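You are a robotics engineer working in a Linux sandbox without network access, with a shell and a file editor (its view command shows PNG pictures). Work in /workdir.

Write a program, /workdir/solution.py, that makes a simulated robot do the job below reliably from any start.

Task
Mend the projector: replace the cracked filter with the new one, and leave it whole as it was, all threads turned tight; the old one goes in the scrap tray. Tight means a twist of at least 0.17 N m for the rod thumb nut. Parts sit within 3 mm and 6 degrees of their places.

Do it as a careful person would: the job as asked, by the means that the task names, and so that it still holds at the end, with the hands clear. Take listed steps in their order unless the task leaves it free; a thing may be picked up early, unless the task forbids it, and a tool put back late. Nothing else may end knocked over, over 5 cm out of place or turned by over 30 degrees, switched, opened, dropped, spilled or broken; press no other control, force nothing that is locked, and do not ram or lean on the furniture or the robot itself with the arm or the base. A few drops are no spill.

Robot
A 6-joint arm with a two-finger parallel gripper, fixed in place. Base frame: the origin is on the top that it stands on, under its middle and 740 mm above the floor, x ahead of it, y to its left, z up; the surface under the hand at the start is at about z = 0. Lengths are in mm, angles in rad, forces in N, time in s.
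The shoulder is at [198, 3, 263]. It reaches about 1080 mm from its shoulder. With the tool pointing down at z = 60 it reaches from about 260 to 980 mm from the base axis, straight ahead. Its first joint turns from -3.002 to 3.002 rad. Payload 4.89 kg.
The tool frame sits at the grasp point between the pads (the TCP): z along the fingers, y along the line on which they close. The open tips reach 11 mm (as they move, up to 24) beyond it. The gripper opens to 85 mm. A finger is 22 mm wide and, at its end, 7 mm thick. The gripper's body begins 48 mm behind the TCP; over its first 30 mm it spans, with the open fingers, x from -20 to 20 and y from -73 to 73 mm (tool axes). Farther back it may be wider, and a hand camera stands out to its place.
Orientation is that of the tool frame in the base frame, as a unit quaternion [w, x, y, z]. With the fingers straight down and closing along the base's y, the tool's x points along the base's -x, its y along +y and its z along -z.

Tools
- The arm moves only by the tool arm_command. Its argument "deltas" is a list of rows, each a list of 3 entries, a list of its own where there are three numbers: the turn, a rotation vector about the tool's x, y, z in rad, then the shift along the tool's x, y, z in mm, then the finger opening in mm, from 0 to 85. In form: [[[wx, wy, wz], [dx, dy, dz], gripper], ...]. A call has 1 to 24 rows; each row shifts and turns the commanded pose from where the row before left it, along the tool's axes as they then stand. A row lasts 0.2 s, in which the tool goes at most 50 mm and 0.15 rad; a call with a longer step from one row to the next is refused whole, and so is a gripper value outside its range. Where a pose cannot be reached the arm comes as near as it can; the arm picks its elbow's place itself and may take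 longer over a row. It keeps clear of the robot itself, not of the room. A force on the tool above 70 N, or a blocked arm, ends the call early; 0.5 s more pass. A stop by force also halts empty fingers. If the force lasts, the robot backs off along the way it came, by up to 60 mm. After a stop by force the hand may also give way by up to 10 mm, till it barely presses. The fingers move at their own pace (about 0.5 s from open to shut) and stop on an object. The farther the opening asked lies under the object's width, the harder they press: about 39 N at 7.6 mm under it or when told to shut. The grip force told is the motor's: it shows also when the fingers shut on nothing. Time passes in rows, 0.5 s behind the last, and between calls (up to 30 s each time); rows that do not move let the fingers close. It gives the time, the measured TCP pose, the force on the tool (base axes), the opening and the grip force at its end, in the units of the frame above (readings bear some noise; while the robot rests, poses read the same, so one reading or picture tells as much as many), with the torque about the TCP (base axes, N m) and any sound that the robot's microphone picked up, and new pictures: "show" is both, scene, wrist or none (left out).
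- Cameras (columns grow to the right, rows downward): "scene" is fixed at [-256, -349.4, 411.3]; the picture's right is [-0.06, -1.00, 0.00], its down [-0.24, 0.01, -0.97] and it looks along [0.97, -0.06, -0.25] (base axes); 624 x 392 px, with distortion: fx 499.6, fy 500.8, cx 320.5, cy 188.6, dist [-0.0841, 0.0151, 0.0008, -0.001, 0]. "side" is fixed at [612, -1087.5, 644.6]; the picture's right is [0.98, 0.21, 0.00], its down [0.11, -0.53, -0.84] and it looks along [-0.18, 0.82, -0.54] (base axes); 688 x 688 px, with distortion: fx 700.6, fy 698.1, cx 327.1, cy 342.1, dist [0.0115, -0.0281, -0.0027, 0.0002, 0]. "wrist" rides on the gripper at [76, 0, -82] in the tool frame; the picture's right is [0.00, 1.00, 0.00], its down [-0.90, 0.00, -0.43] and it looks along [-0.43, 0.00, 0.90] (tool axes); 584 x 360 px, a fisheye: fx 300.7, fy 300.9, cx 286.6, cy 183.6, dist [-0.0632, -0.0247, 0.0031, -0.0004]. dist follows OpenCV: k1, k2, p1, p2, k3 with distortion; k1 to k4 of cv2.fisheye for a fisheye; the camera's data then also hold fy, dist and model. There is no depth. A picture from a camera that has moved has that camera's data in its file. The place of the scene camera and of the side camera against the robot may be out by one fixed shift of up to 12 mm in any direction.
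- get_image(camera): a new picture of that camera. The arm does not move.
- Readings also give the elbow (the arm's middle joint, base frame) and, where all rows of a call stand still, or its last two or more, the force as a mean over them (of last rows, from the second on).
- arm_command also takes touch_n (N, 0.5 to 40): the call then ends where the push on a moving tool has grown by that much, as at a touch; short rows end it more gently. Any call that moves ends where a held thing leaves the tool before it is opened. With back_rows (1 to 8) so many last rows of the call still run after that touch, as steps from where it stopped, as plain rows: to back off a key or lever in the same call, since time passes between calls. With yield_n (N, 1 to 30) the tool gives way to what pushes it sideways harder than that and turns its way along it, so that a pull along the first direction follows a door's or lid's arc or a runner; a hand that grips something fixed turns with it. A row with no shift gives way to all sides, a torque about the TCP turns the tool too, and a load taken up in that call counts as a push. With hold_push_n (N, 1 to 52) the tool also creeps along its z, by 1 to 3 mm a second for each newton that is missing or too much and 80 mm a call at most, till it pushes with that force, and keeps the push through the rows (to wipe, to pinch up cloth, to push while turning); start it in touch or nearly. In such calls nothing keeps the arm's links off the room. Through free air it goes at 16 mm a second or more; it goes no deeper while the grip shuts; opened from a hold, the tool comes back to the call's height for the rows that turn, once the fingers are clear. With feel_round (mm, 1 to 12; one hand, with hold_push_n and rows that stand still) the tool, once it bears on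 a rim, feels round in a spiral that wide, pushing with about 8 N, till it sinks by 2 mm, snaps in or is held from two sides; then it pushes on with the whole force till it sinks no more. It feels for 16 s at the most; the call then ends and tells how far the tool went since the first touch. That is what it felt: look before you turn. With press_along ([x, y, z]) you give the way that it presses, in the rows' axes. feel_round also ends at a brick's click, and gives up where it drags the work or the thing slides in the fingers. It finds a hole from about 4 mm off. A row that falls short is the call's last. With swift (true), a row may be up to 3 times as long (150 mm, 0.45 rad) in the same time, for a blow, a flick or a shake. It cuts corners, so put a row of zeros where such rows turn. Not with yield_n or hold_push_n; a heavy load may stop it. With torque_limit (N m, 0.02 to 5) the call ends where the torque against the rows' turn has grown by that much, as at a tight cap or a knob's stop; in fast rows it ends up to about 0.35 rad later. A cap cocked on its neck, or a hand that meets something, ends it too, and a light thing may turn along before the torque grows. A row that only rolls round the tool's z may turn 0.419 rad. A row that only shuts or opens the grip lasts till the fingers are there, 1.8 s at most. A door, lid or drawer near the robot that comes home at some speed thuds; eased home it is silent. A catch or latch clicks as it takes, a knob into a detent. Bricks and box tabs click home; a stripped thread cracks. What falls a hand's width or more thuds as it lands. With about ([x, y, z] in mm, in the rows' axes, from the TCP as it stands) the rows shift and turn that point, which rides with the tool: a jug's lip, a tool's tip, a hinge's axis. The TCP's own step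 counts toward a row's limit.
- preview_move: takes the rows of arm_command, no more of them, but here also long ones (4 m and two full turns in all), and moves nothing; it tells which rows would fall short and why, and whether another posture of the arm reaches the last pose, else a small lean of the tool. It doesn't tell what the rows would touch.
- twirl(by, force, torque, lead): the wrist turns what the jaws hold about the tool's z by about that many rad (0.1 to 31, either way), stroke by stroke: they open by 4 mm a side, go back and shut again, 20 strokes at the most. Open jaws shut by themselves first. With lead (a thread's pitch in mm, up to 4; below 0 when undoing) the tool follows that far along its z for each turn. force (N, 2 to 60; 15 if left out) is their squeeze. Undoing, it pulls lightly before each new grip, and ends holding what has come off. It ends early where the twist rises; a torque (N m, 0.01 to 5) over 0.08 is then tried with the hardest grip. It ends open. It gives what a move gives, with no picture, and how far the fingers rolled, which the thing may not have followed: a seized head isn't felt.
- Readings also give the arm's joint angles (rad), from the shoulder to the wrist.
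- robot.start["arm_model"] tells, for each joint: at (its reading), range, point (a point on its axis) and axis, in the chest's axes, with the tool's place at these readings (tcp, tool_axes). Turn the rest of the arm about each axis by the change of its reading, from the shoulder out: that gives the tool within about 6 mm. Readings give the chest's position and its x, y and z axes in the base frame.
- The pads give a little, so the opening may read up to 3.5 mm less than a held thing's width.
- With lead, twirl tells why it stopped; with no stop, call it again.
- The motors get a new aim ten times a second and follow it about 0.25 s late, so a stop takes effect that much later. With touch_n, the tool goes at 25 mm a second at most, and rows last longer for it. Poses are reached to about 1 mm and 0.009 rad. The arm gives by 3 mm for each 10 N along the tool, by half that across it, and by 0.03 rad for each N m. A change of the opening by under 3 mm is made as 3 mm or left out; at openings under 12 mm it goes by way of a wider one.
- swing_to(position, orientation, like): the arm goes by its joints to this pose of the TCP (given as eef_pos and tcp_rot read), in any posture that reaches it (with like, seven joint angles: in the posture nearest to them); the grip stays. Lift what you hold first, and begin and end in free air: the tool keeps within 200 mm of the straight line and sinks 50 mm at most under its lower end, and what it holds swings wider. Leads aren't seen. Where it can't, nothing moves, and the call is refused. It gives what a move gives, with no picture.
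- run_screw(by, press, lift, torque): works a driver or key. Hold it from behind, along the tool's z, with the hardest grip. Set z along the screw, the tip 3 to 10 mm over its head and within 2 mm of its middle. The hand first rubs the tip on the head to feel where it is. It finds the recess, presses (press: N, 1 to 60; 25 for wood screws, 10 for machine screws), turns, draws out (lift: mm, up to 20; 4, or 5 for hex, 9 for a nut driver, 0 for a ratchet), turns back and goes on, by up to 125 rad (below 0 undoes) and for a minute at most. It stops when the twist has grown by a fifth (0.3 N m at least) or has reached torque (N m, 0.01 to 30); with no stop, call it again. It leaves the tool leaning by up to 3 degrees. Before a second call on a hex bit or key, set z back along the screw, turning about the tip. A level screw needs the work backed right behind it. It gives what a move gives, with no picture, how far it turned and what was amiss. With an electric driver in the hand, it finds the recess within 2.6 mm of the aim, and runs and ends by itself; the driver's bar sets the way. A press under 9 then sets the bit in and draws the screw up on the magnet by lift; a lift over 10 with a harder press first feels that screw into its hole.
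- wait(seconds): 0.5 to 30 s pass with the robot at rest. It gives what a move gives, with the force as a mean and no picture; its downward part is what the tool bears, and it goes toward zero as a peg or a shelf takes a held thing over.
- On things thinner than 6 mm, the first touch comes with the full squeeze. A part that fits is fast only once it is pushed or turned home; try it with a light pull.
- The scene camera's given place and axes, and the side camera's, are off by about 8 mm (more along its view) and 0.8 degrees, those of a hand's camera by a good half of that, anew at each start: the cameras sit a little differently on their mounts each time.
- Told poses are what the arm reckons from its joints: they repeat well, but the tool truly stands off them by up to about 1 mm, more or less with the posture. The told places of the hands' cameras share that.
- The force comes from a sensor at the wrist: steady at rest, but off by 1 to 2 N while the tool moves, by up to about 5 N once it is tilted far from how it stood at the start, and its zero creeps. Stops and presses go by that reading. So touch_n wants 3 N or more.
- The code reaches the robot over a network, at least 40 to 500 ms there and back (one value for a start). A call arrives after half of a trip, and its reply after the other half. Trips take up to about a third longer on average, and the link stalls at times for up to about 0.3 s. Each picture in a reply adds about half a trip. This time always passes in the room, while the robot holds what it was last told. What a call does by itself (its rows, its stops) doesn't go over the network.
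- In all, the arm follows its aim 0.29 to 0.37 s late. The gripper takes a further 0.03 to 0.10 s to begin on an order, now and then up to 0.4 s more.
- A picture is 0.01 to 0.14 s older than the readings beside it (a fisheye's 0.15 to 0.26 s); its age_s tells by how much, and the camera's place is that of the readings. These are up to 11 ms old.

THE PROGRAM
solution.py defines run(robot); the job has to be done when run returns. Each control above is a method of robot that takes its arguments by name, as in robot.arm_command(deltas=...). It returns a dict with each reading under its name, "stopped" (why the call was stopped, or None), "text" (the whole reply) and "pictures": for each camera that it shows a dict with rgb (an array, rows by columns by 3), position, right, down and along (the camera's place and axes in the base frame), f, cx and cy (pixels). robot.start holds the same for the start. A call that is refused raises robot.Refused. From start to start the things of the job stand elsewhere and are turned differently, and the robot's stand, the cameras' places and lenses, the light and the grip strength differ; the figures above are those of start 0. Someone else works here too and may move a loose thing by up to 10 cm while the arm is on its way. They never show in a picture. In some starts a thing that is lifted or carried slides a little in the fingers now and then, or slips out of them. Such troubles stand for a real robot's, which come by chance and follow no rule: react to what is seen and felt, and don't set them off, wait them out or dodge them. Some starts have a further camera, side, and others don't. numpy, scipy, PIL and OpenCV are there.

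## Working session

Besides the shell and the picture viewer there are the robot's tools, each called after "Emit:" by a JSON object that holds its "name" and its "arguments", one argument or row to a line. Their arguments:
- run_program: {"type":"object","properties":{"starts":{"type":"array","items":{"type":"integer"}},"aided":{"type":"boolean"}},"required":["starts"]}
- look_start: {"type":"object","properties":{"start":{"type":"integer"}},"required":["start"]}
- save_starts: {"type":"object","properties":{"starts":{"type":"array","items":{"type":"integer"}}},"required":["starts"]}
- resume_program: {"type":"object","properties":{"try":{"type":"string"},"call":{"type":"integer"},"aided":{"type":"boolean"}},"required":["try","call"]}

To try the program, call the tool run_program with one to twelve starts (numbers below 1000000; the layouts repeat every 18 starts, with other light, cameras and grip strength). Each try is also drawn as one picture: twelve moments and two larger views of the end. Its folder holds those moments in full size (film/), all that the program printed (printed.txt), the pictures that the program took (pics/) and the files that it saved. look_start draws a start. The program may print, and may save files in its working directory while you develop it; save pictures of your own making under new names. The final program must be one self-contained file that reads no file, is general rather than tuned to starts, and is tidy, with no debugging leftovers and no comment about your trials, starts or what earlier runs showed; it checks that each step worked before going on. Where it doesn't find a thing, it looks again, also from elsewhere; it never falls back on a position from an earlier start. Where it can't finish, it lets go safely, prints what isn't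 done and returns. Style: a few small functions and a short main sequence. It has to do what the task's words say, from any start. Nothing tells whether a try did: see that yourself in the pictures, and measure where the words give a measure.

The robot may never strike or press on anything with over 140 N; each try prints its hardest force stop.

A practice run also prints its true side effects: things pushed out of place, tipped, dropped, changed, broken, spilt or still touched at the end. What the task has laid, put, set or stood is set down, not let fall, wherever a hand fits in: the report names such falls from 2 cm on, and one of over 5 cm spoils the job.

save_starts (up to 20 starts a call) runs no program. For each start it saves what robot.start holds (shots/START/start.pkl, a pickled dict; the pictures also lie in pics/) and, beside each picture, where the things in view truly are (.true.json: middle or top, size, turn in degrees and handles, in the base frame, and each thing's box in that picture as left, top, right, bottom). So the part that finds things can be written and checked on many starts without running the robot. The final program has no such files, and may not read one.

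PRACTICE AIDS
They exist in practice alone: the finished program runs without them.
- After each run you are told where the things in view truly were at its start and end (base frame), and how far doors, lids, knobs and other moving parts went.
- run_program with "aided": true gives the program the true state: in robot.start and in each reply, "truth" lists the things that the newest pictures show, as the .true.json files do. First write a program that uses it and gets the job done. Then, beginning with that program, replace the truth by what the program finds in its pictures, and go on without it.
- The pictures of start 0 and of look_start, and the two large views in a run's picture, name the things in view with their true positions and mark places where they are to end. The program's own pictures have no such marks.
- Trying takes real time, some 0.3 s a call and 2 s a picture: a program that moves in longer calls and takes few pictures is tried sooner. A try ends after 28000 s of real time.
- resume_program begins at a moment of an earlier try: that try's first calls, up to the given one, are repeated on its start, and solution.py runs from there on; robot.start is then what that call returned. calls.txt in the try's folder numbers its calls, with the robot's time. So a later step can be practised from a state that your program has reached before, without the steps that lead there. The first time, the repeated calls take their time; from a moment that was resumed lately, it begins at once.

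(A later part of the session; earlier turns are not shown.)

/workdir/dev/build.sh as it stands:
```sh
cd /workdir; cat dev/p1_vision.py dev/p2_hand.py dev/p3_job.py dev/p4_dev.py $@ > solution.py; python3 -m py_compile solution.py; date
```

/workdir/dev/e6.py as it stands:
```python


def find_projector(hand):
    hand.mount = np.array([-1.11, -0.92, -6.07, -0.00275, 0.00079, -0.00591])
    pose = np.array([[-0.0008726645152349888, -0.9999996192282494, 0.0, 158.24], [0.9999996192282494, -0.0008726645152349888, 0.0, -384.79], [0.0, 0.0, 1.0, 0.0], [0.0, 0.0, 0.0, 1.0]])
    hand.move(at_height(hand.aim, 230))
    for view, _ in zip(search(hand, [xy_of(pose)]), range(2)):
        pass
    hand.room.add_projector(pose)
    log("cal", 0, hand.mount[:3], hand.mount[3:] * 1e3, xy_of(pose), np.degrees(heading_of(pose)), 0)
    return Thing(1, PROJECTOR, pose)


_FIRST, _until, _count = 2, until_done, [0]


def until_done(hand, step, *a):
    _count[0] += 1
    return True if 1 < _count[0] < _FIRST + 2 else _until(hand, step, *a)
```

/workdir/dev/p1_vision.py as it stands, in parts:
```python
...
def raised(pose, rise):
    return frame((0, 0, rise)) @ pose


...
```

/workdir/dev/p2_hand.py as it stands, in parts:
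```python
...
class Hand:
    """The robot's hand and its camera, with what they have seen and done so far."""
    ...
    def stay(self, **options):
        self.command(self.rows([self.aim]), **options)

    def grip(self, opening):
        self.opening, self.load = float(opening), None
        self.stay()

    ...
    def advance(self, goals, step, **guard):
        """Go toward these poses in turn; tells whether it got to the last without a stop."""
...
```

Emit:
{"name": "run_program", "arguments": {
  "starts": [105,104,112,113,114,115,116,117,118,119,120,125]
}}

```text
start 105: the program ran to its end; ended at 1542 s after 369 calls; force stops 0; side effects: none; picture: runs/024_start105/film.png
truly, at the start (base frame, mm): grating plate middle [349.0, -125.0, 49.0], turned -45.0 degrees; lens plate middle [349.0, -125.0, 67.0], turned -45.0 degrees; new filter middle [333.0, -331.0, 9.0], turned -140.0 degrees; rod thumb nut middle [325.0, -101.0, 101.0], turned -45.0 degrees; rod thumb nut middle [373.0, -149.0, 101.0], turned -45.0 degrees; cracked filter middle [349.0, -125.0, 85.0], turned -45.0 degrees; scrap tray top [501.0, -199.0, 4.0], turned -45.0 degrees; scrap tray middle [501.0, -199.0, 11.0], turned -45.0 degrees; projector leaflet middle [525.0, 64.0, 133.0], turned -55.0 degrees
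truly, at the end (base frame, mm): grating plate middle [349.0, -125.0, 49.0], turned -45.0 degrees; lens plate middle [349.0, -125.0, 67.0], turned -45.0 degrees; new filter middle [349.0, -125.0, 85.0], turned -45.0 degrees; rod thumb nut middle [325.0, -101.0, 101.0], turned 97.0 degrees; rod thumb nut middle [373.0, -149.0, 101.0], turned 120.0 degrees; cracked filter middle [501.0, -200.0, 13.0], turned -45.0 degrees; scrap tray top [501.0, -199.0, 4.0], turned -45.0 degrees; projector leaflet middle [525.0, 64.0, 133.0], turned -55.0 degrees; scrap tray middle [501.0, -199.0, 11.0], turned -45.0 degrees; red plug middle [232.0, 161.0, 8.0], turned -45.0 degrees; green plug middle [200.0, 196.0, 8.0], turned -45.0 degrees; yellow plug middle [167.0, 229.0, 8.0], turned -45.0 degrees
The projector is mended.

start 104: the program ran to its end; ended at 1748 s after 448 calls; force stops 0; side effects: none; picture: runs/024_start104/film.png
truly, at the start (base frame, mm): grating plate middle [384.0, -90.0, 49.0], turned -45.0 degrees; lens plate middle [384.0, -90.0, 67.0], turned -45.0 degrees; new filter middle [345.0, -270.0, 9.0], turned 7.0 degrees; rod thumb nut middle [360.0, -66.0, 101.0], turned -45.0 degrees; rod thumb nut middle [408.0, -114.0, 101.0], turned -45.0 degrees; cracked filter middle [384.0, -90.0, 85.0], turned -45.0 degrees; scrap tray top [536.0, -164.0, 4.0], turned -45.0 degrees; projector leaflet middle [601.0, 50.0, 133.0], turned -46.0 degrees; red plug middle [267.0, 196.0, 8.0], turned -45.0 degrees; green plug middle [235.0, 231.0, 8.0], turned -45.0 degrees
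truly, at the end (base frame, mm): grating plate middle [384.0, -90.0, 49.0], turned -45.0 degrees; lens plate middle [384.0, -90.0, 67.0], turned -45.0 degrees; new filter middle [384.0, -90.0, 85.0], turned -45.0 degrees; rod thumb nut middle [360.0, -66.0, 101.0], turned 27.0 degrees; rod thumb nut middle [408.0, -114.0, 101.0], turned 81.0 degrees; cracked filter middle [536.0, -163.0, 13.0], turned -45.0 degrees; scrap tray top [536.0, -164.0, 4.0], turned -45.0 degrees; projector leaflet middle [601.0, 50.0, 133.0], turned -46.0 degrees; scrap tray middle [536.0, -164.0, 11.0], turned -45.0 degrees; red plug middle [267.0, 196.0, 8.0], turned -45.0 degrees; green plug middle [235.0, 231.0, 8.0], turned -45.0 degrees; yellow plug middle [202.0, 264.0, 8.0], turned -45.0 degrees
fit filter: the part slipped out of the fingers
fit nut: the thing is not where it was seen
The projector is mended.

start 112: the program ran to its end; ended at 1233 s after 361 calls; force stops 0; side effects: none; picture: runs/024_start112/film.png
truly, at the start (base frame, mm): grating plate middle [455.0, -161.0, 49.0], turned -45.0 degrees; lens plate middle [455.0, -161.0, 67.0], turned -45.0 degrees; new filter middle [490.0, -319.0, 9.0], turned -81.0 degrees; rod thumb nut middle [431.0, -136.0, 101.0], turned -45.0 degrees; rod thumb nut middle [479.0, -185.0, 101.0], turned -45.0 degrees; cracked filter middle [455.0, -161.0, 85.0], turned -45.0 degrees; scrap tray top [607.0, -235.0, 4.0], turned -45.0 degrees; scrap tray middle [607.0, -235.0, 11.0], turned -45.0 degrees
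truly, at the end (base frame, mm): grating plate middle [455.0, -161.0, 49.0], turned -45.0 degrees; lens plate middle [455.0, -161.0, 67.0], turned -45.0 degrees; new filter middle [455.0, -161.0, 85.0], turned -45.0 degrees; rod thumb nut middle [431.0, -136.0, 101.0], turned -99.0 degrees; rod thumb nut middle [479.0, -185.0, 101.0], turned -92.0 degrees; cracked filter middle [607.0, -235.0, 13.0], turned -45.0 degrees; scrap tray top [607.0, -235.0, 4.0], turned -45.0 degrees; scrap tray middle [607.0, -235.0, 11.0], turned -45.0 degrees; projector leaflet middle [701.0, -33.0, 133.0], turned -35.0 degrees; red plug middle [338.0, 126.0, 8.0], turned -45.0 degrees; green plug middle [306.0, 160.0, 8.0], turned -45.0 degrees; yellow plug middle [273.0, 193.0, 8.0], turned -45.0 degrees
The projector is mended.

start 113: the program ran to its end; ended at 2555 s after 566 calls; force stops 0; side effects: none; picture: runs/024_start113/film.png
truly, at the start (base frame, mm): grating plate middle [258.0, -285.0, 49.0], turned -90.0 degrees; lens plate middle [258.0, -285.0, 67.0], turned -90.0 degrees; new filter middle [80.0, -404.0, 9.0], turned -179.0 degrees; rod thumb nut middle [258.0, -251.0, 101.0], turned -90.0 degrees; rod thumb nut middle [258.0, -319.0, 101.0], turned -90.0 degrees; cracked filter middle [258.0, -285.0, 85.0], turned -90.0 degrees; scrap tray top [209.0, -445.0, 4.0], turned -8.0 degrees; scrap tray middle [209.0, -445.0, 11.0], turned -8.0 degrees
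truly, at the end (base frame, mm): grating plate middle [258.0, -285.0, 49.0], turned -90.0 degrees; lens plate middle [258.0, -285.0, 67.0], turned -90.0 degrees; new filter middle [258.0, -285.0, 85.0], turned -90.0 degrees; rod thumb nut middle [258.0, -319.0, 101.0], turned -135.0 degrees; rod thumb nut middle [258.0, -251.0, 101.0], turned -7.0 degrees; cracked filter middle [209.0, -446.0, 13.0], turned -8.0 degrees; scrap tray top [209.0, -445.0, 4.0], turned -8.0 degrees; projector leaflet middle [467.0, -266.0, 133.0], turned -81.0 degrees; scrap tray middle [209.0, -445.0, 11.0], turned -8.0 degrees; red plug middle [378.0, 0.0, 8.0], turned -90.0 degrees; green plug middle [379.0, 47.0, 8.0], turned -90.0 degrees; yellow plug middle [379.0, 94.0, 8.0], turned -90.0 degrees
take off nut: the nut does not come off
take off nut: the nut does not come off
take off nut: the nut does not come off
take off nut: the nut does not come off
take off nut: the nut does not come off
take off nut: the nut does not come off
take off nut: the nut does not come off
take off nut: the nut does not come off
take off nut: the nut does not come off
take off nut: the nut does not come off
The projector is mended.

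start 114: the program ran to its end; ended at 1612 s after 394 calls; force stops 0; side effects: none; picture: runs/024_start114/film.png
truly, at the start (base frame, mm): grating plate middle [524.0, -300.0, 49.0], turned -45.0 degrees; lens plate middle [524.0, -300.0, 67.0], turned -45.0 degrees; new filter middle [592.0, -248.0, 9.0], turned 146.0 degrees; rod thumb nut middle [500.0, -276.0, 102.0], turned -45.0 degrees; rod thumb nut middle [548.0, -324.0, 102.0], turned -45.0 degrees; cracked filter middle [524.0, -300.0, 85.0], turned -45.0 degrees; scrap tray top [676.0, -375.0, 4.0], turned -45.0 degrees; red plug middle [407.0, -14.0, 8.0], turned -45.0 degrees; green plug middle [375.0, 20.0, 8.0], turned -45.0 degrees; yellow plug middle [342.0, 53.0, 8.0], turned -45.0 degrees
truly, at the end (base frame, mm): grating plate middle [524.0, -300.0, 49.0], turned -45.0 degrees; lens plate middle [524.0, -301.0, 67.0], turned -45.0 degrees; new filter middle [524.0, -300.0, 85.0], turned 135.0 degrees; rod thumb nut middle [548.0, -324.0, 101.0], turned 140.0 degrees; rod thumb nut middle [500.0, -276.0, 101.0], turned -78.0 degrees; cracked filter middle [676.0, -374.0, 13.0], turned -45.0 degrees; scrap tray top [676.0, -375.0, 4.0], turned -45.0 degrees; projector leaflet middle [728.0, -150.0, 133.0], turned -43.0 degrees; scrap tray middle [676.0, -375.0, 11.0], turned -45.0 degrees; red plug middle [407.0, -14.0, 8.0], turned -45.0 degrees; green plug middle [375.0, 20.0, 8.0], turned -45.0 degrees; yellow plug middle [342.0, 53.0, 8.0], turned -45.0 degrees
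take off nut: the nut does not come off
take off nut: the nut does not come off
The projector is mended.

start 115: the program ran to its end; ended at 1407 s after 363 calls; force stops 0; side effects: none; picture: runs/024_start115/film.png
truly, at the start (base frame, mm): grating plate middle [635.0, 208.0, 49.0], turned 0.0 degrees; lens plate middle [635.0, 208.0, 67.0], turned 0.0 degrees; new filter middle [692.0, 85.0, 9.0], turned 54.0 degrees; rod thumb nut middle [601.0, 208.0, 102.0], turned 0.0 degrees; rod thumb nut middle [669.0, 208.0, 102.0], turned 0.0 degrees; cracked filter middle [635.0, 208.0, 85.0], turned 0.0 degrees; scrap tray top [873.0, 147.0, 4.0], turned 124.0 degrees; red plug middle [350.0, 328.0, 8.0], turned 0.0 degrees; green plug middle [303.0, 329.0, 8.0], turned 0.0 degrees; yellow plug middle [256.0, 329.0, 8.0], turned 0.0 degrees; projector leaflet middle [681.0, 492.0, 133.0], turned 10.0 degrees
truly, at the end (base frame, mm): grating plate middle [635.0, 208.0, 49.0], turned 0.0 degrees; lens plate middle [635.0, 208.0, 67.0], turned 0.0 degrees; new filter middle [635.0, 208.0, 85.0], turned 0.0 degrees; rod thumb nut middle [601.0, 208.0, 101.0], turned -90.0 degrees; rod thumb nut middle [669.0, 208.0, 101.0], turned -48.0 degrees; cracked filter middle [874.0, 146.0, 13.0], turned -56.0 degrees; scrap tray top [873.0, 147.0, 4.0], turned 124.0 degrees; scrap tray middle [873.0, 147.0, 11.0], turned 124.0 degrees; projector leaflet middle [681.0, 492.0, 133.0], turned 10.0 degrees; red plug middle [350.0, 328.0, 8.0], turned 0.0 degrees; green plug middle [303.0, 329.0, 8.0], turned 0.0 degrees
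The projector is mended.

start 116: the program ran to its end; ended at 1484 s after 406 calls; force stops 0; side effects: none; picture: runs/024_start116/film.png
truly, at the start (base frame, mm): grating plate middle [490.0, -125.0, 49.0], turned -45.0 degrees; lens plate middle [490.0, -125.0, 67.0], turned -45.0 degrees; new filter middle [499.0, -253.0, 9.0], turned -83.0 degrees; rod thumb nut middle [466.0, -101.0, 101.0], turned -45.0 degrees; rod thumb nut middle [514.0, -149.0, 101.0], turned -45.0 degrees; cracked filter middle [490.0, -125.0, 85.0], turned -45.0 degrees; scrap tray top [642.0, -199.0, 4.0], turned -45.0 degrees; red plug middle [373.0, 161.0, 8.0], turned -45.0 degrees; green plug middle [341.0, 196.0, 8.0], turned -45.0 degrees; yellow plug middle [308.0, 229.0, 8.0], turned -45.0 degrees; projector leaflet middle [770.0, -1.0, 133.0], turned -41.0 degrees
truly, at the end (base frame, mm): grating plate middle [490.0, -125.0, 49.0], turned -45.0 degrees; lens plate middle [490.0, -125.0, 67.0], turned -45.0 degrees; new filter middle [490.0, -125.0, 85.0], turned 135.0 degrees; rod thumb nut middle [514.0, -149.0, 101.0], turned -89.0 degrees; rod thumb nut middle [466.0, -101.0, 101.0], turned -118.0 degrees; cracked filter middle [642.0, -200.0, 13.0], turned -45.0 degrees; scrap tray top [642.0, -199.0, 4.0], turned -45.0 degrees; scrap tray middle [642.0, -199.0, 11.0], turned -45.0 degrees; projector leaflet middle [770.0, -1.0, 133.0], turned -41.0 degrees; red plug middle [373.0, 161.0, 8.0], turned -45.0 degrees; green plug middle [341.0, 196.0, 8.0], turned -45.0 degrees; yellow plug middle [308.0, 229.0, 8.0], turned -45.0 degrees
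take off nut: the nut does not come off
scrap filter: the part slipped out of the fingers
The projector is mended.

start 117: the program ran to its end; ended at 3347 s after 512 calls; force stops 0; side effects: none; picture: runs/024_start117/film.png
truly, at the start (base frame, mm): grating plate middle [258.0, -285.0, 49.0], turned -90.0 degrees; lens plate middle [258.0, -285.0, 67.0], turned -90.0 degrees; new filter middle [122.0, -346.0, 9.0], turned -53.0 degrees; rod thumb nut middle [258.0, -251.0, 101.0], turned -90.0 degrees; rod thumb nut middle [258.0, -319.0, 101.0], turned -90.0 degrees; cracked filter middle [258.0, -285.0, 85.0], turned -90.0 degrees; scrap tray top [313.0, -445.0, 4.0], turned -90.0 degrees
truly, at the end (base frame, mm): grating plate middle [258.0, -285.0, 49.0], turned -90.0 degrees; lens plate middle [258.0, -285.0, 67.0], turned -90.0 degrees; new filter middle [258.0, -285.0, 85.0], turned -90.0 degrees; rod thumb nut middle [258.0, -319.0, 101.0], turned 9.0 degrees; rod thumb nut middle [258.0, -251.0, 101.0], turned 45.0 degrees; cracked filter middle [313.0, -445.0, 13.0], turned -90.0 degrees; scrap tray top [313.0, -445.0, 4.0], turned -90.0 degrees; scrap tray middle [313.0, -445.0, 11.0], turned -90.0 degrees; projector leaflet middle [557.0, -391.0, 133.0], turned -97.0 degrees; red plug middle [378.0, 0.0, 8.0], turned -90.0 degrees; green plug middle [379.0, 47.0, 8.0], turned -90.0 degrees; yellow plug middle [379.0, 94.0, 8.0], turned -90.0 degrees
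take off nut: the nut does not come off
take off nut: the nut does not come off
take off nut: the nut does not come off
take off nut: the nut does not come off
take off nut: the nut does not come off
take off nut: the nut does not come off
take off nut: the nut does not come off
The projector is mended.

start 118: the program ran to its end; ended at 1372 s after 397 calls; force stops 0; side effects: none; picture: runs/024_start118/film.png
truly, at the start (base frame, mm): grating plate middle [158.0, -385.0, 49.0], turned -90.0 degrees; lens plate middle [158.0, -385.0, 67.0], turned -90.0 degrees; new filter middle [189.0, -658.0, 9.0], turned 12.0 degrees; rod thumb nut middle [158.0, -351.0, 101.0], turned -90.0 degrees; rod thumb nut middle [158.0, -419.0, 101.0], turned -90.0 degrees; cracked filter middle [158.0, -385.0, 85.0], turned -90.0 degrees; scrap tray top [57.0, -490.0, 4.0], turned 42.0 degrees; projector leaflet middle [339.0, -382.0, 133.0], turned -95.0 degrees; red plug middle [278.0, -100.0, 8.0], turned -90.0 degrees; green plug middle [280.0, -53.0, 8.0], turned -90.0 degrees; yellow plug middle [280.0, -6.0, 8.0], turned -90.0 degrees
truly, at the end (base frame, mm): grating plate middle [158.0, -385.0, 49.0], turned -90.0 degrees; lens plate middle [158.0, -385.0, 67.0], turned -90.0 degrees; new filter middle [158.0, -385.0, 85.0], turned 90.0 degrees; rod thumb nut middle [158.0, -351.0, 101.0], turned 93.0 degrees; rod thumb nut middle [158.0, -419.0, 101.0], turned -125.0 degrees; cracked filter middle [58.0, -490.0, 13.0], turned 43.0 degrees; scrap tray top [57.0, -490.0, 4.0], turned 42.0 degrees; projector leaflet middle [339.0, -382.0, 133.0], turned -95.0 degrees; scrap tray middle [57.0, -490.0, 11.0], turned 42.0 degrees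; red plug middle [278.0, -100.0, 8.0], turned -90.0 degrees; green plug middle [280.0, -53.0, 8.0], turned -90.0 degrees; yellow plug middle [280.0, -6.0, 8.0], turned -90.0 degrees
take off nut: the part slipped out of the fingers
The projector is mended.

start 119: the program ran to its end; ended at 1338 s after 374 calls; force stops 0; side effects: none; picture: runs/024_start119/film.png
truly, at the start (base frame, mm): grating plate middle [208.0, -285.0, 49.0], turned -90.0 degrees; lens plate middle [208.0, -285.0, 67.0], turned -90.0 degrees; new filter middle [337.0, -300.0, 9.0], turned -89.0 degrees; rod thumb nut middle [208.0, -251.0, 101.0], turned -90.0 degrees; rod thumb nut middle [208.0, -319.0, 101.0], turned -90.0 degrees; cracked filter middle [208.0, -285.0, 85.0], turned -90.0 degrees; scrap tray top [263.0, -445.0, 4.0], turned -90.0 degrees; scrap tray middle [263.0, -445.0, 11.0], turned -90.0 degrees; projector leaflet middle [498.0, -389.0, 133.0], turned -97.0 degrees
truly, at the end (base frame, mm): grating plate middle [208.0, -285.0, 49.0], turned -90.0 degrees; lens plate middle [208.0, -285.0, 67.0], turned -90.0 degrees; new filter middle [208.0, -285.0, 85.0], turned -90.0 degrees; rod thumb nut middle [208.0, -251.0, 101.0], turned -105.0 degrees; rod thumb nut middle [208.0, -319.0, 101.0], turned -136.0 degrees; cracked filter middle [264.0, -445.0, 13.0], turned -90.0 degrees; scrap tray top [263.0, -445.0, 4.0], turned -90.0 degrees; scrap tray middle [263.0, -445.0, 11.0], turned -90.0 degrees; projector leaflet middle [498.0, -389.0, 133.0], turned -97.0 degrees; red plug middle [328.0, 0.0, 8.0], turned -90.0 degrees; green plug middle [329.0, 47.0, 8.0], turned -90.0 degrees; yellow plug middle [329.0, 94.0, 8.0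], turned -90.0 degrees
The projector is mended.

start 120: the program ran to its end; ended at 1719 s after 401 calls; force stops 0; side effects: none; picture: runs/024_start120/film.png
truly, at the start (base frame, mm): grating plate middle [258.0, -585.0, 49.0], turned -90.0 degrees; lens plate middle [258.0, -585.0, 67.0], turned -90.0 degrees; new filter middle [335.0, -517.0, 9.0], turned 146.0 degrees; rod thumb nut middle [258.0, -551.0, 101.0], turned -90.0 degrees; rod thumb nut middle [258.0, -619.0, 101.0], turned -90.0 degrees; cracked filter middle [258.0, -585.0, 85.0], turned -90.0 degrees; scrap tray top [228.0, -802.0, 4.0], turned -105.0 degrees; red plug middle [378.0, -300.0, 8.0], turned -90.0 degrees; green plug middle [380.0, -253.0, 8.0], turned -90.0 degrees; projector leaflet middle [544.0, -616.0, 133.0], turned -101.0 degrees; yellow plug middle [380.0, -206.0, 8.0], turned -90.0 degrees
truly, at the end (base frame, mm): grating plate middle [258.0, -585.0, 49.0], turned -90.0 degrees; lens plate middle [258.0, -585.0, 67.0], turned -90.0 degrees; new filter middle [258.0, -585.0, 85.0], turned 90.0 degrees; rod thumb nut middle [258.0, -619.0, 101.0], turned -115.0 degrees; rod thumb nut middle [258.0, -551.0, 101.0], turned 43.0 degrees; cracked filter middle [228.0, -802.0, 13.0], turned -105.0 degrees; scrap tray top [228.0, -802.0, 4.0], turned -105.0 degrees; projector leaflet middle [544.0, -616.0, 133.0], turned -101.0 degrees; scrap tray middle [228.0, -802.0, 11.0], turned -105.0 degrees; red plug middle [378.0, -300.0, 8.0], turned -90.0 degrees; green plug middle [380.0, -253.0, 8.0], turned -90.0 degrees; yellow plug middle [380.0, -206.0, 8.0], turned -90.0 degrees
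take off nut: the nut does not come off
take off nut: the nut does not come off
The projector is mended.

start 125: the program ran to its end; ended at 1287 s after 386 calls; force stops 0; side effects: none; picture: runs/024_start125/film.png
truly, at the start (base frame, mm): grating plate middle [635.0, 108.0, 49.0], turned 0.0 degrees; lens plate middle [635.0, 108.0, 67.0], turned 0.0 degrees; new filter middle [932.0, 161.0, 9.0], turned -151.0 degrees; rod thumb nut middle [601.0, 108.0, 102.0], turned 0.0 degrees; rod thumb nut middle [669.0, 108.0, 102.0], turned 0.0 degrees; cracked filter middle [635.0, 108.0, 85.0], turned 0.0 degrees; scrap tray top [658.0, 208.0, 4.0], turned 178.0 degrees
truly, at the end (base frame, mm): grating plate middle [635.0, 108.0, 49.0], turned 0.0 degrees; lens plate middle [635.0, 108.0, 67.0], turned 0.0 degrees; new filter middle [635.0, 108.0, 85.0], turned -180.0 degrees; rod thumb nut middle [601.0, 108.0, 101.0], turned -35.0 degrees; rod thumb nut middle [669.0, 108.0, 101.0], turned -32.0 degrees; cracked filter middle [658.0, 208.0, 13.0], turned -1.0 degrees; scrap tray top [659.0, 208.0, 4.0], turned 178.0 degrees; scrap tray middle [659.0, 208.0, 11.0], turned 178.0 degrees; projector leaflet middle [650.0, 404.0, 133.0], turned 2.0 degrees; red plug middle [350.0, 228.0, 8.0], turned 0.0 degrees; green plug middle [303.0, 230.0, 8.0], turned 0.0 degrees; yellow plug middle [256.0, 230.0, 8.0], turned 0.0 degrees
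fit filter: the part slipped out of the fingers
The projector is mended.
```

```bash
cd /workdir; for s in 113 117; do echo == $s; grep -v "travel\|costs\|PREVIEW\|== " runs/024_start$s/log.txt | sed 's/array//g' | cut -c1-190 | awk '/scrap/{exit}{print}'; done
```

```text
== 113
#33 55s cal 6 [-0.63 -1.24  3.11] [-2.87  3.57 -3.29] [ 258.29 -285.37] 90.03 0.94
#42 74s on rods NUT 3 [[0.95, ([-0.3 , -0.08,  0.37])]]
#47 84s straddle 0.42 [ 0.09 -0.03 -0.42]
#48 152s twirl None -15.18 [258.3, -318.6, 122.5]
#49 214s twirl None -12.57 [258.2, -319.6, 124.0]
#50 280s twirl None -12.57 [258.4, -318.9, 126.7]
#51 353s twirl None -7.73 [257.4, -318.3, 127.9]
#53 356s SETBACK the nut does not come off
#62 373s on rods NUT 3 [[0.79, ([-0.33, -0.12,  6.23])]]
#70 388s straddle 0.02 [-0.21 -0.13  0.02]
#71 450s twirl it turns too hard, or the strokes slip, at about 0.52 N m -6.23 [258.0, -318.8, 127.5]
#73 452s SETBACK the nut does not come off
#82 470s on rods NUT 3 [[0.84, ([-0.31, -0.04,  5.93])]]
#90 483s straddle 0.32 [-0.21  0.47  0.32]
#91 543s twirl it turns too hard, or the strokes slip, at about 0.52 N m -6.23 [258.1, -318.9, 127.5]
#93 546s SETBACK the nut does not come off
#102 562s on rods NUT 3 [[0.77, ([-0.34, -0.03,  6.  ])]]
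#110 577s straddle 0.64 [-0.01  0.47 -0.64]
#111 642s twirl None -7.21 [258.3, -318.8, 126.7]
#112 670s twirl it turns too hard, or the strokes slip, at about 0.53 N m -2.22 [258.8, -319.8, 126.5]
#114 673s SETBACK the nut does not come off
#123 689s on rods NUT 3 [[0.8, ([-0.34, -0.03,  6.19])]]
#130 702s straddle 0.06 [-0.11 -0.03  0.06]
#131 767s twirl None -7.21 [258.5, -319.1, 127.8]
#132 796s twirl it turns too hard, or the strokes slip, at about 0.54 N m -2.22 [258.2, -319.1, 128.5]
#134 799s SETBACK the nut does not come off
#143 816s on rods NUT 3 [[0.79, ([-0.16, -0.12,  5.9 ])]]
#151 829s straddle 0.35 [-0.01  0.37 -0.35]
#152 862s twirl it turns too hard, or the strokes slip, at about 0.52 N m -3.09 [258.1, -319.0, 125.9]
#154 865s SETBACK the nut does not come off
#163 882s on rods NUT 3 [[0.79, ([-0.22, -0.07,  6.18])]]
#168 892s straddle 0.07 [-0.11 -0.53  0.07]
#169 952s twirl it turns too hard, or the strokes slip, at about 0.52 N m -6.23 [257.7, -318.4, 128.1]
#171 955s SETBACK the nut does not come off
#180 972s on rods NUT 3 [[0.83, ([-0.26, -0.01,  6.35])]]
#188 986s straddle 0.1 [-0.01 -0.13 -0.1 ]
#189 1050s twirl None -7.21 [257.8, -318.5, 127.9]
#190 1078s twirl it turns too hard, or the strokes slip, at about 0.53 N m -2.22 [258.1, -319.0, 127.8]
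#192 1081s SETBACK the nut does not come off
#201 1098s on rods NUT 3 [[0.82, ([-0.11, -0.24,  5.65])]]
#209 1112s straddle 0.2 [ 0.39 -0.13  0.2 ]
#210 1171s twirl it turns too hard, or the strokes slip, at about 0.52 N m -6.23 [258.4, -319.0, 127.2]
#212 1174s SETBACK the nut does not come off
#221 1191s on rods NUT 3 [[0.79, ([-0.27, -0.05,  5.9 ])]]
#229 1205s straddle 0.15 [ 0.29 -0.03 -0.15]
#230 1269s twirl None -7.21 [257.2, -318.4, 127.3]
#231 1298s twirl it turns too hard, or the strokes slip, at about 0.52 N m -2.22 [258.3, -319.1, 127.5]
#233 1300s SETBACK the nut does not come off
#242 1316s on rods NUT 3 [[0.84, ([-0.31,  0.08,  6.36])]]
#250 1331s straddle 0.2 [0.39 0.07 0.2 ]
#251 1368s twirl it has come off its thread and is still held -5.76 [258.5, -319.4, 132.2]
#252 1369s grip 25.0 44.1 [0.9, -0.4, -0.8]
#257 1380s set down 0.55 [155.4, -315.1, 26.9] 0.11
#268 1401s on rods NUT 3 [[0.16, ([ 0.46,  2.46, 10.83])]]
#277 1420s on rods NUT 3 [[0.96, ([-0.06, -0.24, -0.36])]]
#285 1434s straddle 0.25 [ 0.42 -0.43  0.25]
#286 1503s twirl None -15.18 [258.2, -250.7, 122.4]
#287 1566s twirl None -12.57 [258.0, -250.7, 124.5]
#288 1626s twirl it has come off its thread and is still held -12.57 [258.4, -250.9, 131.8]
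#289 1628s grip 24.6 43.6 [0.9, -0.7, -0.7]
#295 1644s set down -0.95 [400.5, -585.5, 25.4] 0.46
#307 1667s on rods NUT 3 [[0.17, ([ 2.52, -4.86, 10.14])]]
== 117
#30 51s cal 8 [ -0.04  -2.83 -10.84] [-8.91  9.87 -1.23] [ 257.68 -284.7 ] 89.9 0.9
#39 65s on rods NUT 3 [[0.96, ([-0.1 , -0.22, -0.06])]]
#47 76s straddle 0.15 [ 0.48 -0.1   0.15]
#48 143s twirl None -15.18 [257.9, -318.9, 122.4]
#49 205s twirl None -12.57 [258.1, -319.5, 124.0]
#50 269s twirl None -12.57 [258.3, -318.9, 126.0]
#51 342s twirl None -7.71 [257.7, -318.9, 126.8]
#53 344s SETBACK the nut does not come off
#62 357s on rods NUT 3 [[0.82, ([-0.17, -0.08,  6.1 ])]]
#70 368s straddle 0.45 [0.48 0.4  0.45]
#71 442s twirl None -15.18 [258.2, -318.9, 129.0]
#72 513s twirl None -7.71 [258.0, -319.0, 130.4]
#73 575s twirl None -8.03 [258.3, -319.1, 130.7]
#74 647s twirl None -7.73 [257.8, -318.9, 131.2]
#76 650s SETBACK the nut does not come off
#85 663s on rods NUT 3 [[0.87, ([-0.2 ,  0.06,  5.94])]]
#90 670s straddle 0.02 [ 0.28 -0.2   0.02]
#91 733s twirl None -7.21 [257.7, -318.9, 126.9]
#92 795s twirl None -8.03 [258.1, -319.2, 128.2]
#93 866s twirl None -7.71 [258.4, -319.1, 128.7]
#94 948s twirl it turns too hard, or the strokes slip, at about 0.49 N m -8.52 [258.0, -318.9, 129.7]
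#96 950s SETBACK the nut does not come off
#105 962s on rods NUT 3 [[0.83, ([-0.19, -0.21,  5.93])]]
#111 971s straddle 0.72 [0.48 0.1  0.72]
#112 1045s twirl None -15.18 [258.2, -319.1, 128.9]
#113 1117s twirl None -7.71 [257.7, -318.6, 130.4]
#114 1180s twirl None -8.03 [258.0, -319.2, 131.5]
#115 1252s twirl None -7.71 [257.6, -319.1, 132.4]
#117 1255s SETBACK the nut does not come off
#126 1268s on rods NUT 3 [[0.8, ([-0.15, -0.03,  5.89])]]
#131 1276s straddle 0.26 [ 0.08 -0.3   0.26]
#132 1350s twirl None -15.18 [257.8, -319.2, 128.9]
#133 1421s twirl None -7.73 [257.8, -318.8, 129.7]
#134 1483s twirl None -8.03 [258.5, -317.9, 131.1]
#135 1556s twirl None -7.73 [258.5, -319.1, 132.0]
#137 1559s SETBACK the nut does not come off
#146 1572s on rods NUT 3 [[0.88, ([-0.08, -0.1 ,  5.95])]]
#152 1580s straddle 0.2 [-0.12 -0.3  -0.2 ]
#153 1654s twirl None -15.18 [258.0, -319.2, 128.5]
#154 1724s twirl None -7.73 [257.7, -319.0, 129.1]
#155 1787s twirl None -8.03 [258.1, -319.2, 130.0]
#156 1859s twirl None -7.71 [258.5, -319.2, 131.0]
#158 1861s SETBACK the nut does not come off
#167 1874s on rods NUT 3 [[0.83, ([-0.21,  0.09,  6.18])]]
#172 1882s straddle 0.37 [ 0.18 -0.4   0.37]
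#173 1945s twirl None -7.19 [257.9, -318.9, 127.4]
#174 2007s twirl None -8.03 [258.1, -319.5, 128.4]
#175 2078s twirl None -7.73 [257.3, -318.6, 128.9]
#176 2165s twirl None -9.48 [257.8, -319.0, 130.7]
#178 2167s SETBACK the nut does not come off
#187 2180s on rods NUT 3 [[0.83, ([-0.19, -0.23,  5.97])]]
#195 2191s straddle 0.22 [ 0.18  0.4  -0.22]
#196 2264s twirl None -15.18 [257.9, -318.8, 128.3]
#197 2281s twirl it has come off its thread and is still held -3.14 [258.4, -319.2, 133.1]
#198 2282s grip 24.5 45.1 [-1.8, 0.1, -1.3]
#203 2294s set down 1.85 [175.3, -470.7, 28.2] 0.36
#214 2308s on rods NUT 3 [[0.2, ([-0.71,  2.91,  8.72])]]
#223 2322s on rods NUT 3 [[0.97, ([-0.01, -0.1 , -0.3 ])]]
#228 2331s straddle 0.15 [-0.14  0.1  -0.15]
#229 2398s twirl None -15.18 [257.9, -251.5, 122.9]
#230 2460s twirl None -12.57 [258.2, -251.1, 124.6]
#231 2523s twirl None -12.57 [258.1, -251.3, 126.5]
#232 2541s twirl it has come off its thread and is still held -3.14 [258.2, -250.4, 131.8]
#233 2542s grip 24.5 44.9 [-2.4, 0.1, -0.6]
#238 2552s set down -0.25 [385.6, -284.8, 26.0] 0.57
#249 2567s on rods NUT 3 [[0.23, ([ 1.68, -5.36, 11.24])]]
```

```bash
cd /workdir; sed -n 44,56p runs/024_start113/calls.txt | cut -c1-400; grep -n " twirl " runs/024_start113/trace.txt | cut -c1-420 | head -20; cat dev/resume.sh; cat dev/e7.py; for r in runs/02[234]*; do n=$(grep -c "does not come off" $r/log.txt); [ $n -gt 0 ] && echo $r $n $(grep -B1 "does not come off" $r/log.txt | grep twirl | head -1 | cut -c1-120); done
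```

```text
44 76.0 s preview_move
45 80.0 s arm_command
46 81.3 s arm_command
47 84.0 s arm_command
48 151.6 s twirl
49 214.4 s twirl
50 279.9 s twirl
51 352.8 s twirl
52 354.7 s arm_command
53 356.2 s arm_command
54 356.7 s preview_move
55 360.9 s arm_command
56 362.2 s arm_command
48:48 twirl {'by': -31, 'lead': -1.0, 'force': 30, 'torque': 0.8} {'stopped': None, 'clock': 151.6, 'eef_pos': [258.3, -318.6, 122.5], 'tcp_rot': [0.004, -0.583, 0.813, 0.002], 'wrist_force': [0.5, 0.0, -0.4], 'mean force': [0.41, -0.26, -0.13], 'moment': [0.01, 0.06, 0.01], 'grip_width': 37.4, 'finger_force': 0.1, 'fingers rolled': -15.184, 'strokes': 6}
49:49 twirl {'by': -31, 'lead': -1.0, 'force': 30, 'torque': 0.8} {'stopped': None, 'clock': 214.4, 'eef_pos': [258.2, -319.6, 124.0], 'tcp_rot': [-0.005, -0.581, 0.814, 0.005], 'wrist_force': [0.7, -0.2, -0.2], 'mean force': [0.6, -0.33, -0.18], 'moment': [0.03, 0.1, 0.0], 'grip_width': 37.4, 'finger_force': 0.0, 'fingers rolled': -12.566, 'strokes': 5}
50:50 twirl {'by': -31, 'lead': -1.0, 'force': 30, 'torque': 0.8} {'stopped': None, 'clock': 279.9, 'eef_pos': [258.4, -318.9, 126.7], 'tcp_rot': [-0.005, -0.578, 0.816, 0.005], 'wrist_force': [0.7, -0.5, -0.3], 'mean force': [0.7, -0.38, -0.56], 'moment': [0.07, 0.08, 0.01], 'grip_width': 37.1, 'finger_force': 0.0, 'fingers rolled': -12.566, 'strokes': 5}
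51:51 twirl {'by': -31, 'lead': -1.0, 'force': 30, 'torque': 0.8} {'stopped': None, 'clock': 352.8, 'eef_pos': [257.4, -318.3, 127.9], 'tcp_rot': [-0.007, 0.238, 0.971, -0.002], 'wrist_force': [0.8, -0.5, -0.1], 'mean force': [0.63, -0.35, -0.23], 'moment': [0.07, 0.11, 0.01], 'grip_width': 36.7, 'finger_force': 0.0, 'fingers rolled': -7.732, 'strokes': 7}
71:71 twirl {'by': -31, 'lead': -1.0, 'force': 30, 'torque': 0.8} {'stopped': 'it turns too hard, or the strokes slip, at about 0.52 N m', 'clock': 449.5, 'eef_pos': [258.0, -318.8, 127.5], 'tcp_rot': [-0.003, 0.368, 0.93, 0.002], 'wrist_force': [0.7, -0.4, -0.5], 'mean force': [0.45, -0.37, -0.47], 'moment': [0.08, 0.11, 0.0], 'grip_width': 37.4, 'finger_force': 0.1, 'fingers rolled': -6.231, 'strokes': 7}
91:91 twirl {'by': -31, 'lead': -1.0, 'force': 30, 'torque': 0.8} {'stopped': 'it turns too hard, or the strokes slip, at about 0.52 N m', 'clock': 542.8, 'eef_pos': [258.1, -318.9, 127.5], 'tcp_rot': [-0.001, 0.37, 0.929, 0.001], 'wrist_force': [0.3, -0.4, -0.1], 'mean force': [0.39, -0.46, -0.26], 'moment': [0.08, 0.04, -0.01], 'grip_width': 37.4, 'finger_force': 0.0, 'fingers rolled': -6.231, 'strokes': 7}
111:111 twirl {'by': -31, 'lead': -1.0, 'force': 30, 'torque': 0.8} {'stopped': None, 'clock': 641.5, 'eef_pos': [258.3, -318.8, 126.7], 'tcp_rot': [-0.006, 0.235, 0.972, 0.001], 'wrist_force': [0.9, -0.2, 0.1], 'mean force': [0.81, -0.27, 0.0], 'moment': [0.04, 0.12, 0.0], 'grip_width': 37.4, 'finger_force': 0.2, 'fingers rolled': -7.208, 'strokes': 7}
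112:112 twirl {'by': -31, 'lead': -1.0, 'force': 30, 'torque': 0.8} {'stopped': 'it turns too hard, or the strokes slip, at about 0.53 N m', 'clock': 670.1, 'eef_pos': [258.8, -319.8, 126.5], 'tcp_rot': [-0.006, 0.509, 0.861, -0.001], 'wrist_force': [0.2, -0.1, -0.7], 'mean force': [0.4, -0.25, -0.38], 'moment': [0.02, 0.04, 0.0], 'grip_width': 37.1, 'finger_force': 0.1, 'fingers rolled': -2.217, 'strokes': 4}
131:131 twirl {'by': -31, 'lead': -1.0, 'force': 30, 'torque': 0.8} {'stopped': None, 'clock': 766.8, 'eef_pos': [258.5, -319.1, 127.8], 'tcp_rot': [0.0, 0.235, 0.972, 0.002], 'wrist_force': [0.7, 0.0, 0.0], 'mean force': [0.73, -0.02, 0.03], 'moment': [0.01, 0.1, 0.0], 'grip_width': 37.4, 'finger_force': 0.1, 'fingers rolled': -7.208, 'strokes': 7}
132:132 twirl {'by': -31, 'lead': -1.0, 'force': 30, 'torque': 0.8} {'stopped': 'it turns too hard, or the strokes slip, at about 0.54 N m', 'clock': 796.3, 'eef_pos': [258.2, -319.1, 128.5], 'tcp_rot': [-0.001, 0.509, 0.861, 0.003], 'wrist_force': [0.8, 0.1, -0.3], 'mean force': [0.62, -0.04, -0.23], 'moment': [0.01, 0.1, 0.0], 'grip_width': 37.1, 'finger_force': 0.1, 'fingers rolled': -2.217, 'strokes': 4}
152:152 twirl {'by': -31, 'lead': -1.0, 'force': 30, 'torque': 0.8} {'stopped': 'it turns too hard, or the strokes slip, at about 0.52 N m', 'clock': 862.4, 'eef_pos': [258.1, -319.0, 125.9], 'tcp_rot': [0.002, 0.37, 0.929, -0.001], 'wrist_force': [1.0, -0.2, 0.3], 'mean force': [0.77, -0.05, 0.17], 'moment': [0.05, 0.13, 0.0], 'grip_width': 37.1, 'finger_force': 0.1, 'fingers rolled': -3.089, 'strokes': 4}
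169:169 twirl {'by': -31, 'lead': -1.0, 'force': 30, 'torque': 0.8} {'stopped': 'it turns too hard, or the strokes slip, at about 0.52 N m', 'clock': 952.5, 'eef_pos': [257.7, -318.4, 128.1], 'tcp_rot': [0.0, 0.371, 0.929, 0.001], 'wrist_force': [1.3, -0.1, 0.0], 'mean force': [1.13, -0.02, -0.02], 'moment': [0.04, 0.17, 0.01], 'grip_width': 37.4, 'finger_force': 0.1, 'fingers rolled': -6.231, 'strokes': 7}
189:189 twirl {'by': -31, 'lead': -1.0, 'force': 30, 'torque': 0.8} {'stopped': None, 'clock': 1049.6, 'eef_pos': [257.8, -318.5, 127.9], 'tcp_rot': [0.001, 0.239, 0.971, 0.001], 'wrist_force': [0.6, -0.4, 0.1], 'mean force': [0.56, -0.32, -0.03], 'moment': [0.07, 0.07, 0.02], 'grip_width': 37.4, 'finger_force': 0.1, 'fingers rolled': -7.208, 'strokes': 7}
190:190 twirl {'by': -31, 'lead': -1.0, 'force': 30, 'torque': 0.8} {'stopped': 'it turns too hard, or the strokes slip, at about 0.53 N m', 'clock': 1078.2, 'eef_pos': [258.1, -319.0, 127.8], 'tcp_rot': [0.0, 0.51, 0.86, 0.002], 'wrist_force': [1.0, -0.1, 0.1], 'mean force': [0.67, -0.07, 0.03], 'moment': [0.01, 0.14, 0.01], 'grip_width': 37.1, 'finger_force': 0.0, 'fingers rolled': -2.217, 'strokes': 4}
210:210 twirl {'by': -31, 'lead': -1.0, 'force': 30, 'torque': 0.8} {'stopped': 'it turns too hard, or the strokes slip, at about 0.52 N m', 'clock': 1171.3, 'eef_pos': [258.4, -319.0, 127.2], 'tcp_rot': [-0.002, 0.375, 0.927, 0.001], 'wrist_force': [0.8, -0.4, 0.0], 'mean force': [0.75, -0.34, 0.0], 'moment': [0.07, 0.11, 0.01], 'grip_width': 37.1, 'finger_force': 0.0, 'fingers rolled': -6.231, 'strokes': 7}
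230:230 twirl {'by': -31, 'lead': -1.0, 'force': 30, 'torque': 0.8} {'stopped': None, 'clock': 1269.0, 'eef_pos': [257.2, -318.4, 127.3], 'tcp_rot': [-0.003, 0.238, 0.971, 0.002], 'wrist_force': [1.1, -0.2, 0.2], 'mean force': [0.93, -0.37, 0.11], 'moment': [0.03, 0.15, 0.01], 'grip_width': 37.4, 'finger_force': 0.1, 'fingers rolled': -7.208, 'strokes': 7}
231:231 twirl {'by': -31, 'lead': -1.0, 'force': 30, 'torque': 0.8} {'stopped': 'it turns too hard, or the strokes slip, at about 0.52 N m', 'clock': 1297.5, 'eef_pos': [258.3, -319.1, 127.5], 'tcp_rot': [-0.002, 0.508, 0.862, 0.001], 'wrist_force': [0.9, -0.6, 0.1], 'mean force': [0.81, -0.22, 0.15], 'moment': [0.09, 0.12, 0.0], 'grip_width': 37.1, 'finger_force': 0.2, 'fingers rolled': -2.217, 'strokes': 4}
251:251 twirl {'by': -31, 'lead': -1.0, 'force': 30, 'torque': 0.8} {'stopped': 'it has come off its thread and is still held', 'clock': 1367.5, 'eef_pos': [258.5, -319.4, 132.2], 'tcp_rot': [0.0, -0.581, 0.814, 0.001], 'wrist_force': [1.0, -0.1, -0.8], 'moment': [0.02, 0.14, 0.01], 'grip_width': 25.0, 'finger_force': 43.6, 'fingers rolled': -5.76, 'strokes': 5}
286:286 twirl {'by': -31, 'lead': -1.0, 'force': 30, 'torque': 0.8} {'stopped': None, 'clock': 1502.6, 'eef_pos': [258.2, -250.7, 122.4], 'tcp_rot': [-0.003, -0.603, 0.798, 0.003], 'wrist_force': [0.9, -0.2, -0.3], 'mean force': [0.93, -0.26, -0.39], 'moment': [0.04, 0.14, 0.01], 'grip_width': 37.4, 'finger_force': 0.0, 'fingers rolled': -15.184, 'strokes': 6}
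287:287 twirl {'by': -31, 'lead': -1.0, 'force': 30, 'torque': 0.8} {'stopped': None, 'clock': 1565.8, 'eef_pos': [258.0, -250.7, 124.5], 'tcp_rot': [-0.003, -0.606, 0.795, -0.006], 'wrist_force': [1.2, -0.6, -0.2], 'mean force': [1.17, -0.45, -0.36], 'moment': [0.11, 0.16, 0.0], 'grip_width': 37.1, 'finger_force': 0.0, 'fingers rolled': -12.566, 'strokes': 5}
# usage: resume.sh run step [extra]
python3 - "$1" "$2" <<'P' > dev/e6.py
import sys
exec(open('/workdir/dev/lib.py').read())
m,p=mount_of(sys.argv[1])
print(f'''

def find_projector(hand):
    hand.mount = np.array({m.tolist()})
    pose = np.array({p.tolist()})
    hand.move(at_height(hand.aim, 230))
    for view, _ in zip(search(hand, [xy_of(pose)]), range(2)):
        pass
    hand.room.add_projector(pose)
    log("cal", 0, hand.mount[:3], hand.mount[3:] * 1e3, xy_of(pose), np.degrees(heading_of(pose)), 0)
    return Thing(1, PROJECTOR, pose)


_FIRST, _until, _count = {sys.argv[2]}, until_done, [0]


def until_done(hand, step, *a):
    _count[0] += 1
    return True if 1 < _count[0] < _FIRST + 2 else _until(hand, step, *a)
''')
P
sh dev/build.sh dev/e6.py $3


_D = {}
_look = Hand.look


def _lk(self):
    v = _look(self)
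    _D["truth"] = [(t["name"][:9], t.get("centre"), t["yaw"], t.get("tilt")) for t in self.state.get("truth", []) if "filter" in t["name"] or "nut" in t["name"]]
    return v


Hand.look = _lk
_locate = locate


def locate(*a, **k):
    try:
        return _locate(*a, **k)
    finally:
        log("TRUTH", _D.get("truth"))
runs/023_start102 1 #80 608s twirl None -9.43 [257.7, -551.4, 129.0]
runs/023_start103 2 #80 578s twirl None -8.38 [599.3, 9.1, 127.6]
runs/024_start113 10 #51 353s twirl None -7.73 [257.4, -318.3, 127.9]
runs/024_start114 2 #83 595s twirl None -7.4 [502.3, -276.5, 127.7]
runs/024_start116 1 #46 347s twirl None -7.37 [513.7, -149.8, 129.0]
runs/024_start117 7 #51 342s twirl None -7.71 [257.7, -318.9, 126.8]
runs/024_start120 2 #45 356s twirl None -7.35 [257.7, -618.9, 129.8]
```

```bash
cd /workdir; cat > dev/e10.py <<'E'


def _run(robot):
    hand = Hand(robot)
    hand.opening = 38.5

    def say(tag):
        s = hand.state
        print(tag, s["eef_pos"], s["wrist_force"], s["moment"], s["grip_width"], s["finger_force"], s["stopped"],
              [(t.get("centre"), t["yaw"], t.get("tilt")) for t in s.get("truth", []) if "nut" in t["name"]])
    hand.stay(show="wrist"); say("start")
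    hand.grip(15.5); say("grip")
    hand.stay(show="wrist"); say("grip")
    for i in range(8):
        hand.advance([raised(hand.aim, 2)], 1.0, touch_n=15); hand.stay(); say("up")
        if hand.state["wrist_force"][2] < -15:
            break
    hand.stay(show="wrist"); say("end")
E
sh dev/build.sh dev/e10.py
```

```text
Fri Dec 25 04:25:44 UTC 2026
```

Emit:
{"name": "resume_program", "arguments": {
  "try": "runs/024_start113",
  "call": 70,
  "aided": true
}}

```text
start 113: the program ran to its end; ended at 418 s after 20 calls; force stops 0; side effects: rod nut is still touched; picture: runs/025_start113/film.png
truly, at the start (base frame, mm): grating plate middle [258.0, -285.0, 49.0], turned -90.0 degrees; lens plate middle [258.0, -285.0, 67.0], turned -90.0 degrees; new filter middle [80.0, -404.0, 9.0], turned -179.0 degrees; rod thumb nut middle [258.0, -251.0, 101.0], turned -90.0 degrees; rod thumb nut middle [258.0, -319.0, 101.0], turned -90.0 degrees; cracked filter middle [258.0, -285.0, 85.0], turned -90.0 degrees; scrap tray top [209.0, -445.0, 4.0], turned -8.0 degrees; scrap tray middle [209.0, -445.0, 11.0], turned -8.0 degrees
truly, at the end (base frame, mm): grating plate middle [258.0, -285.0, 49.0], turned -90.0 degrees; lens plate middle [258.0, -285.0, 67.0], turned -90.0 degrees; new filter middle [80.0, -404.0, 9.0], turned -179.0 degrees; rod thumb nut middle [258.0, -251.0, 101.0], turned -90.0 degrees; rod thumb nut middle [258.0, -319.0, 124.0], turned 60.0 degrees; cracked filter middle [258.0, -285.0, 85.0], turned -90.0 degrees; scrap tray top [209.0, -445.0, 4.0], turned -8.0 degrees; scrap tray middle [209.0, -445.0, 11.0], turned -8.0 degrees; projector leaflet middle [467.0, -266.0, 133.0], turned -81.0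 degrees; red plug middle [378.0, 0.0, 8.0], turned -90.0 degrees; green plug middle [379.0, 47.0, 8.0], turned -90.0 degrees
start [258.1, -319.5, 126.7] [0.3, -0.3, -0.2] [0.06, 0.03, 0.02] 38.2 0.0 None [([258.0, -251.0, 101.0], -90.0, 0), ([258.0, -319.0, 107.0], 60.0, 0)]
grip [258.1, -319.5, 126.8] [0.5, -0.3, 0.8] [0.07, 0.03, 0.02] 25.0 35.9 None [([258.0, -251.0, 101.0], -90.0, 0), ([258.0, -319.0, 107.0], 60.0, 0)]
grip [258.1, -319.5, 126.8] [0.6, -0.4, 0.3] [0.05, 0.04, 0.01] 25.0 35.2 None [([258.0, -251.0, 101.0], -90.0, 0), ([258.0, -319.0, 107.0], 60.0, 0)]
up [258.5, -319.3, 128.4] [0.3, -0.3, -0.9] [0.05, 0.04, 0.01] 25.0 36.0 None [([258.0, -251.0, 101.0], -90.0, 0), ([258.0, -319.0, 109.0], 60.0, 0)]
up [258.1, -319.4, 130.5] [0.2, -0.4, -1.1] [0.07, 0.02, 0.0] 25.0 36.1 None [([258.0, -251.0, 101.0], -90.0, 0), ([258.0, -319.0, 111.0], 60.0, 0)]
up [258.2, -319.5, 133.4] [0.2, -0.5, -1.1] [0.09, 0.02, 0.0] 25.0 36.5 None [([258.0, -251.0, 101.0], -90.0, 0), ([258.0, -319.0, 114.0], 60.0, 0)]
up [258.2, -319.5, 134.9] [0.3, -0.2, -0.9] [0.05, 0.03, 0.0] 25.0 35.7 None [([258.0, -251.0, 101.0], -90.0, 0), ([258.0, -319.0, 115.0], 60.0, 0)]
up [258.3, -319.3, 137.7] [0.0, -0.2, -1.1] [0.04, 0.0, -0.01] 25.0 35.8 None [([258.0, -251.0, 101.0], -90.0, 0), ([258.0, -319.0, 118.0], 60.0, 0)]
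up [258.4, -319.4, 139.6] [0.3, -0.2, -1.1] [0.04, 0.04, 0.0] 25.0 36.1 None [([258.0, -251.0, 101.0], -90.0, 0), ([258.0, -319.0, 120.0], 60.0, 0)]
up [258.2, -319.4, 141.4] [-0.2, -0.3, -1.2] [0.06, -0.03, 0.0] 25.0 36.0 None [([258.0, -251.0, 101.0], -90.0, 0), ([258.0, -319.0, 122.0], 60.0, 0)]
up [258.3, -319.2, 143.1] [0.0, -0.4, -1.0] [0.07, -0.01, 0.0] 25.0 36.2 None [([258.0, -251.0, 101.0], -90.0, 0), ([258.0, -319.0, 124.0], 60.0, 0)]
end [258.3, -319.1, 143.1] [0.2, -0.4, -1.1] [0.08, 0.02, -0.01] 25.0 35.4 None [([258.0, -251.0, 101.0], -90.0, 0), ([258.0, -319.0, 124.0], 60.0, 0)]
```

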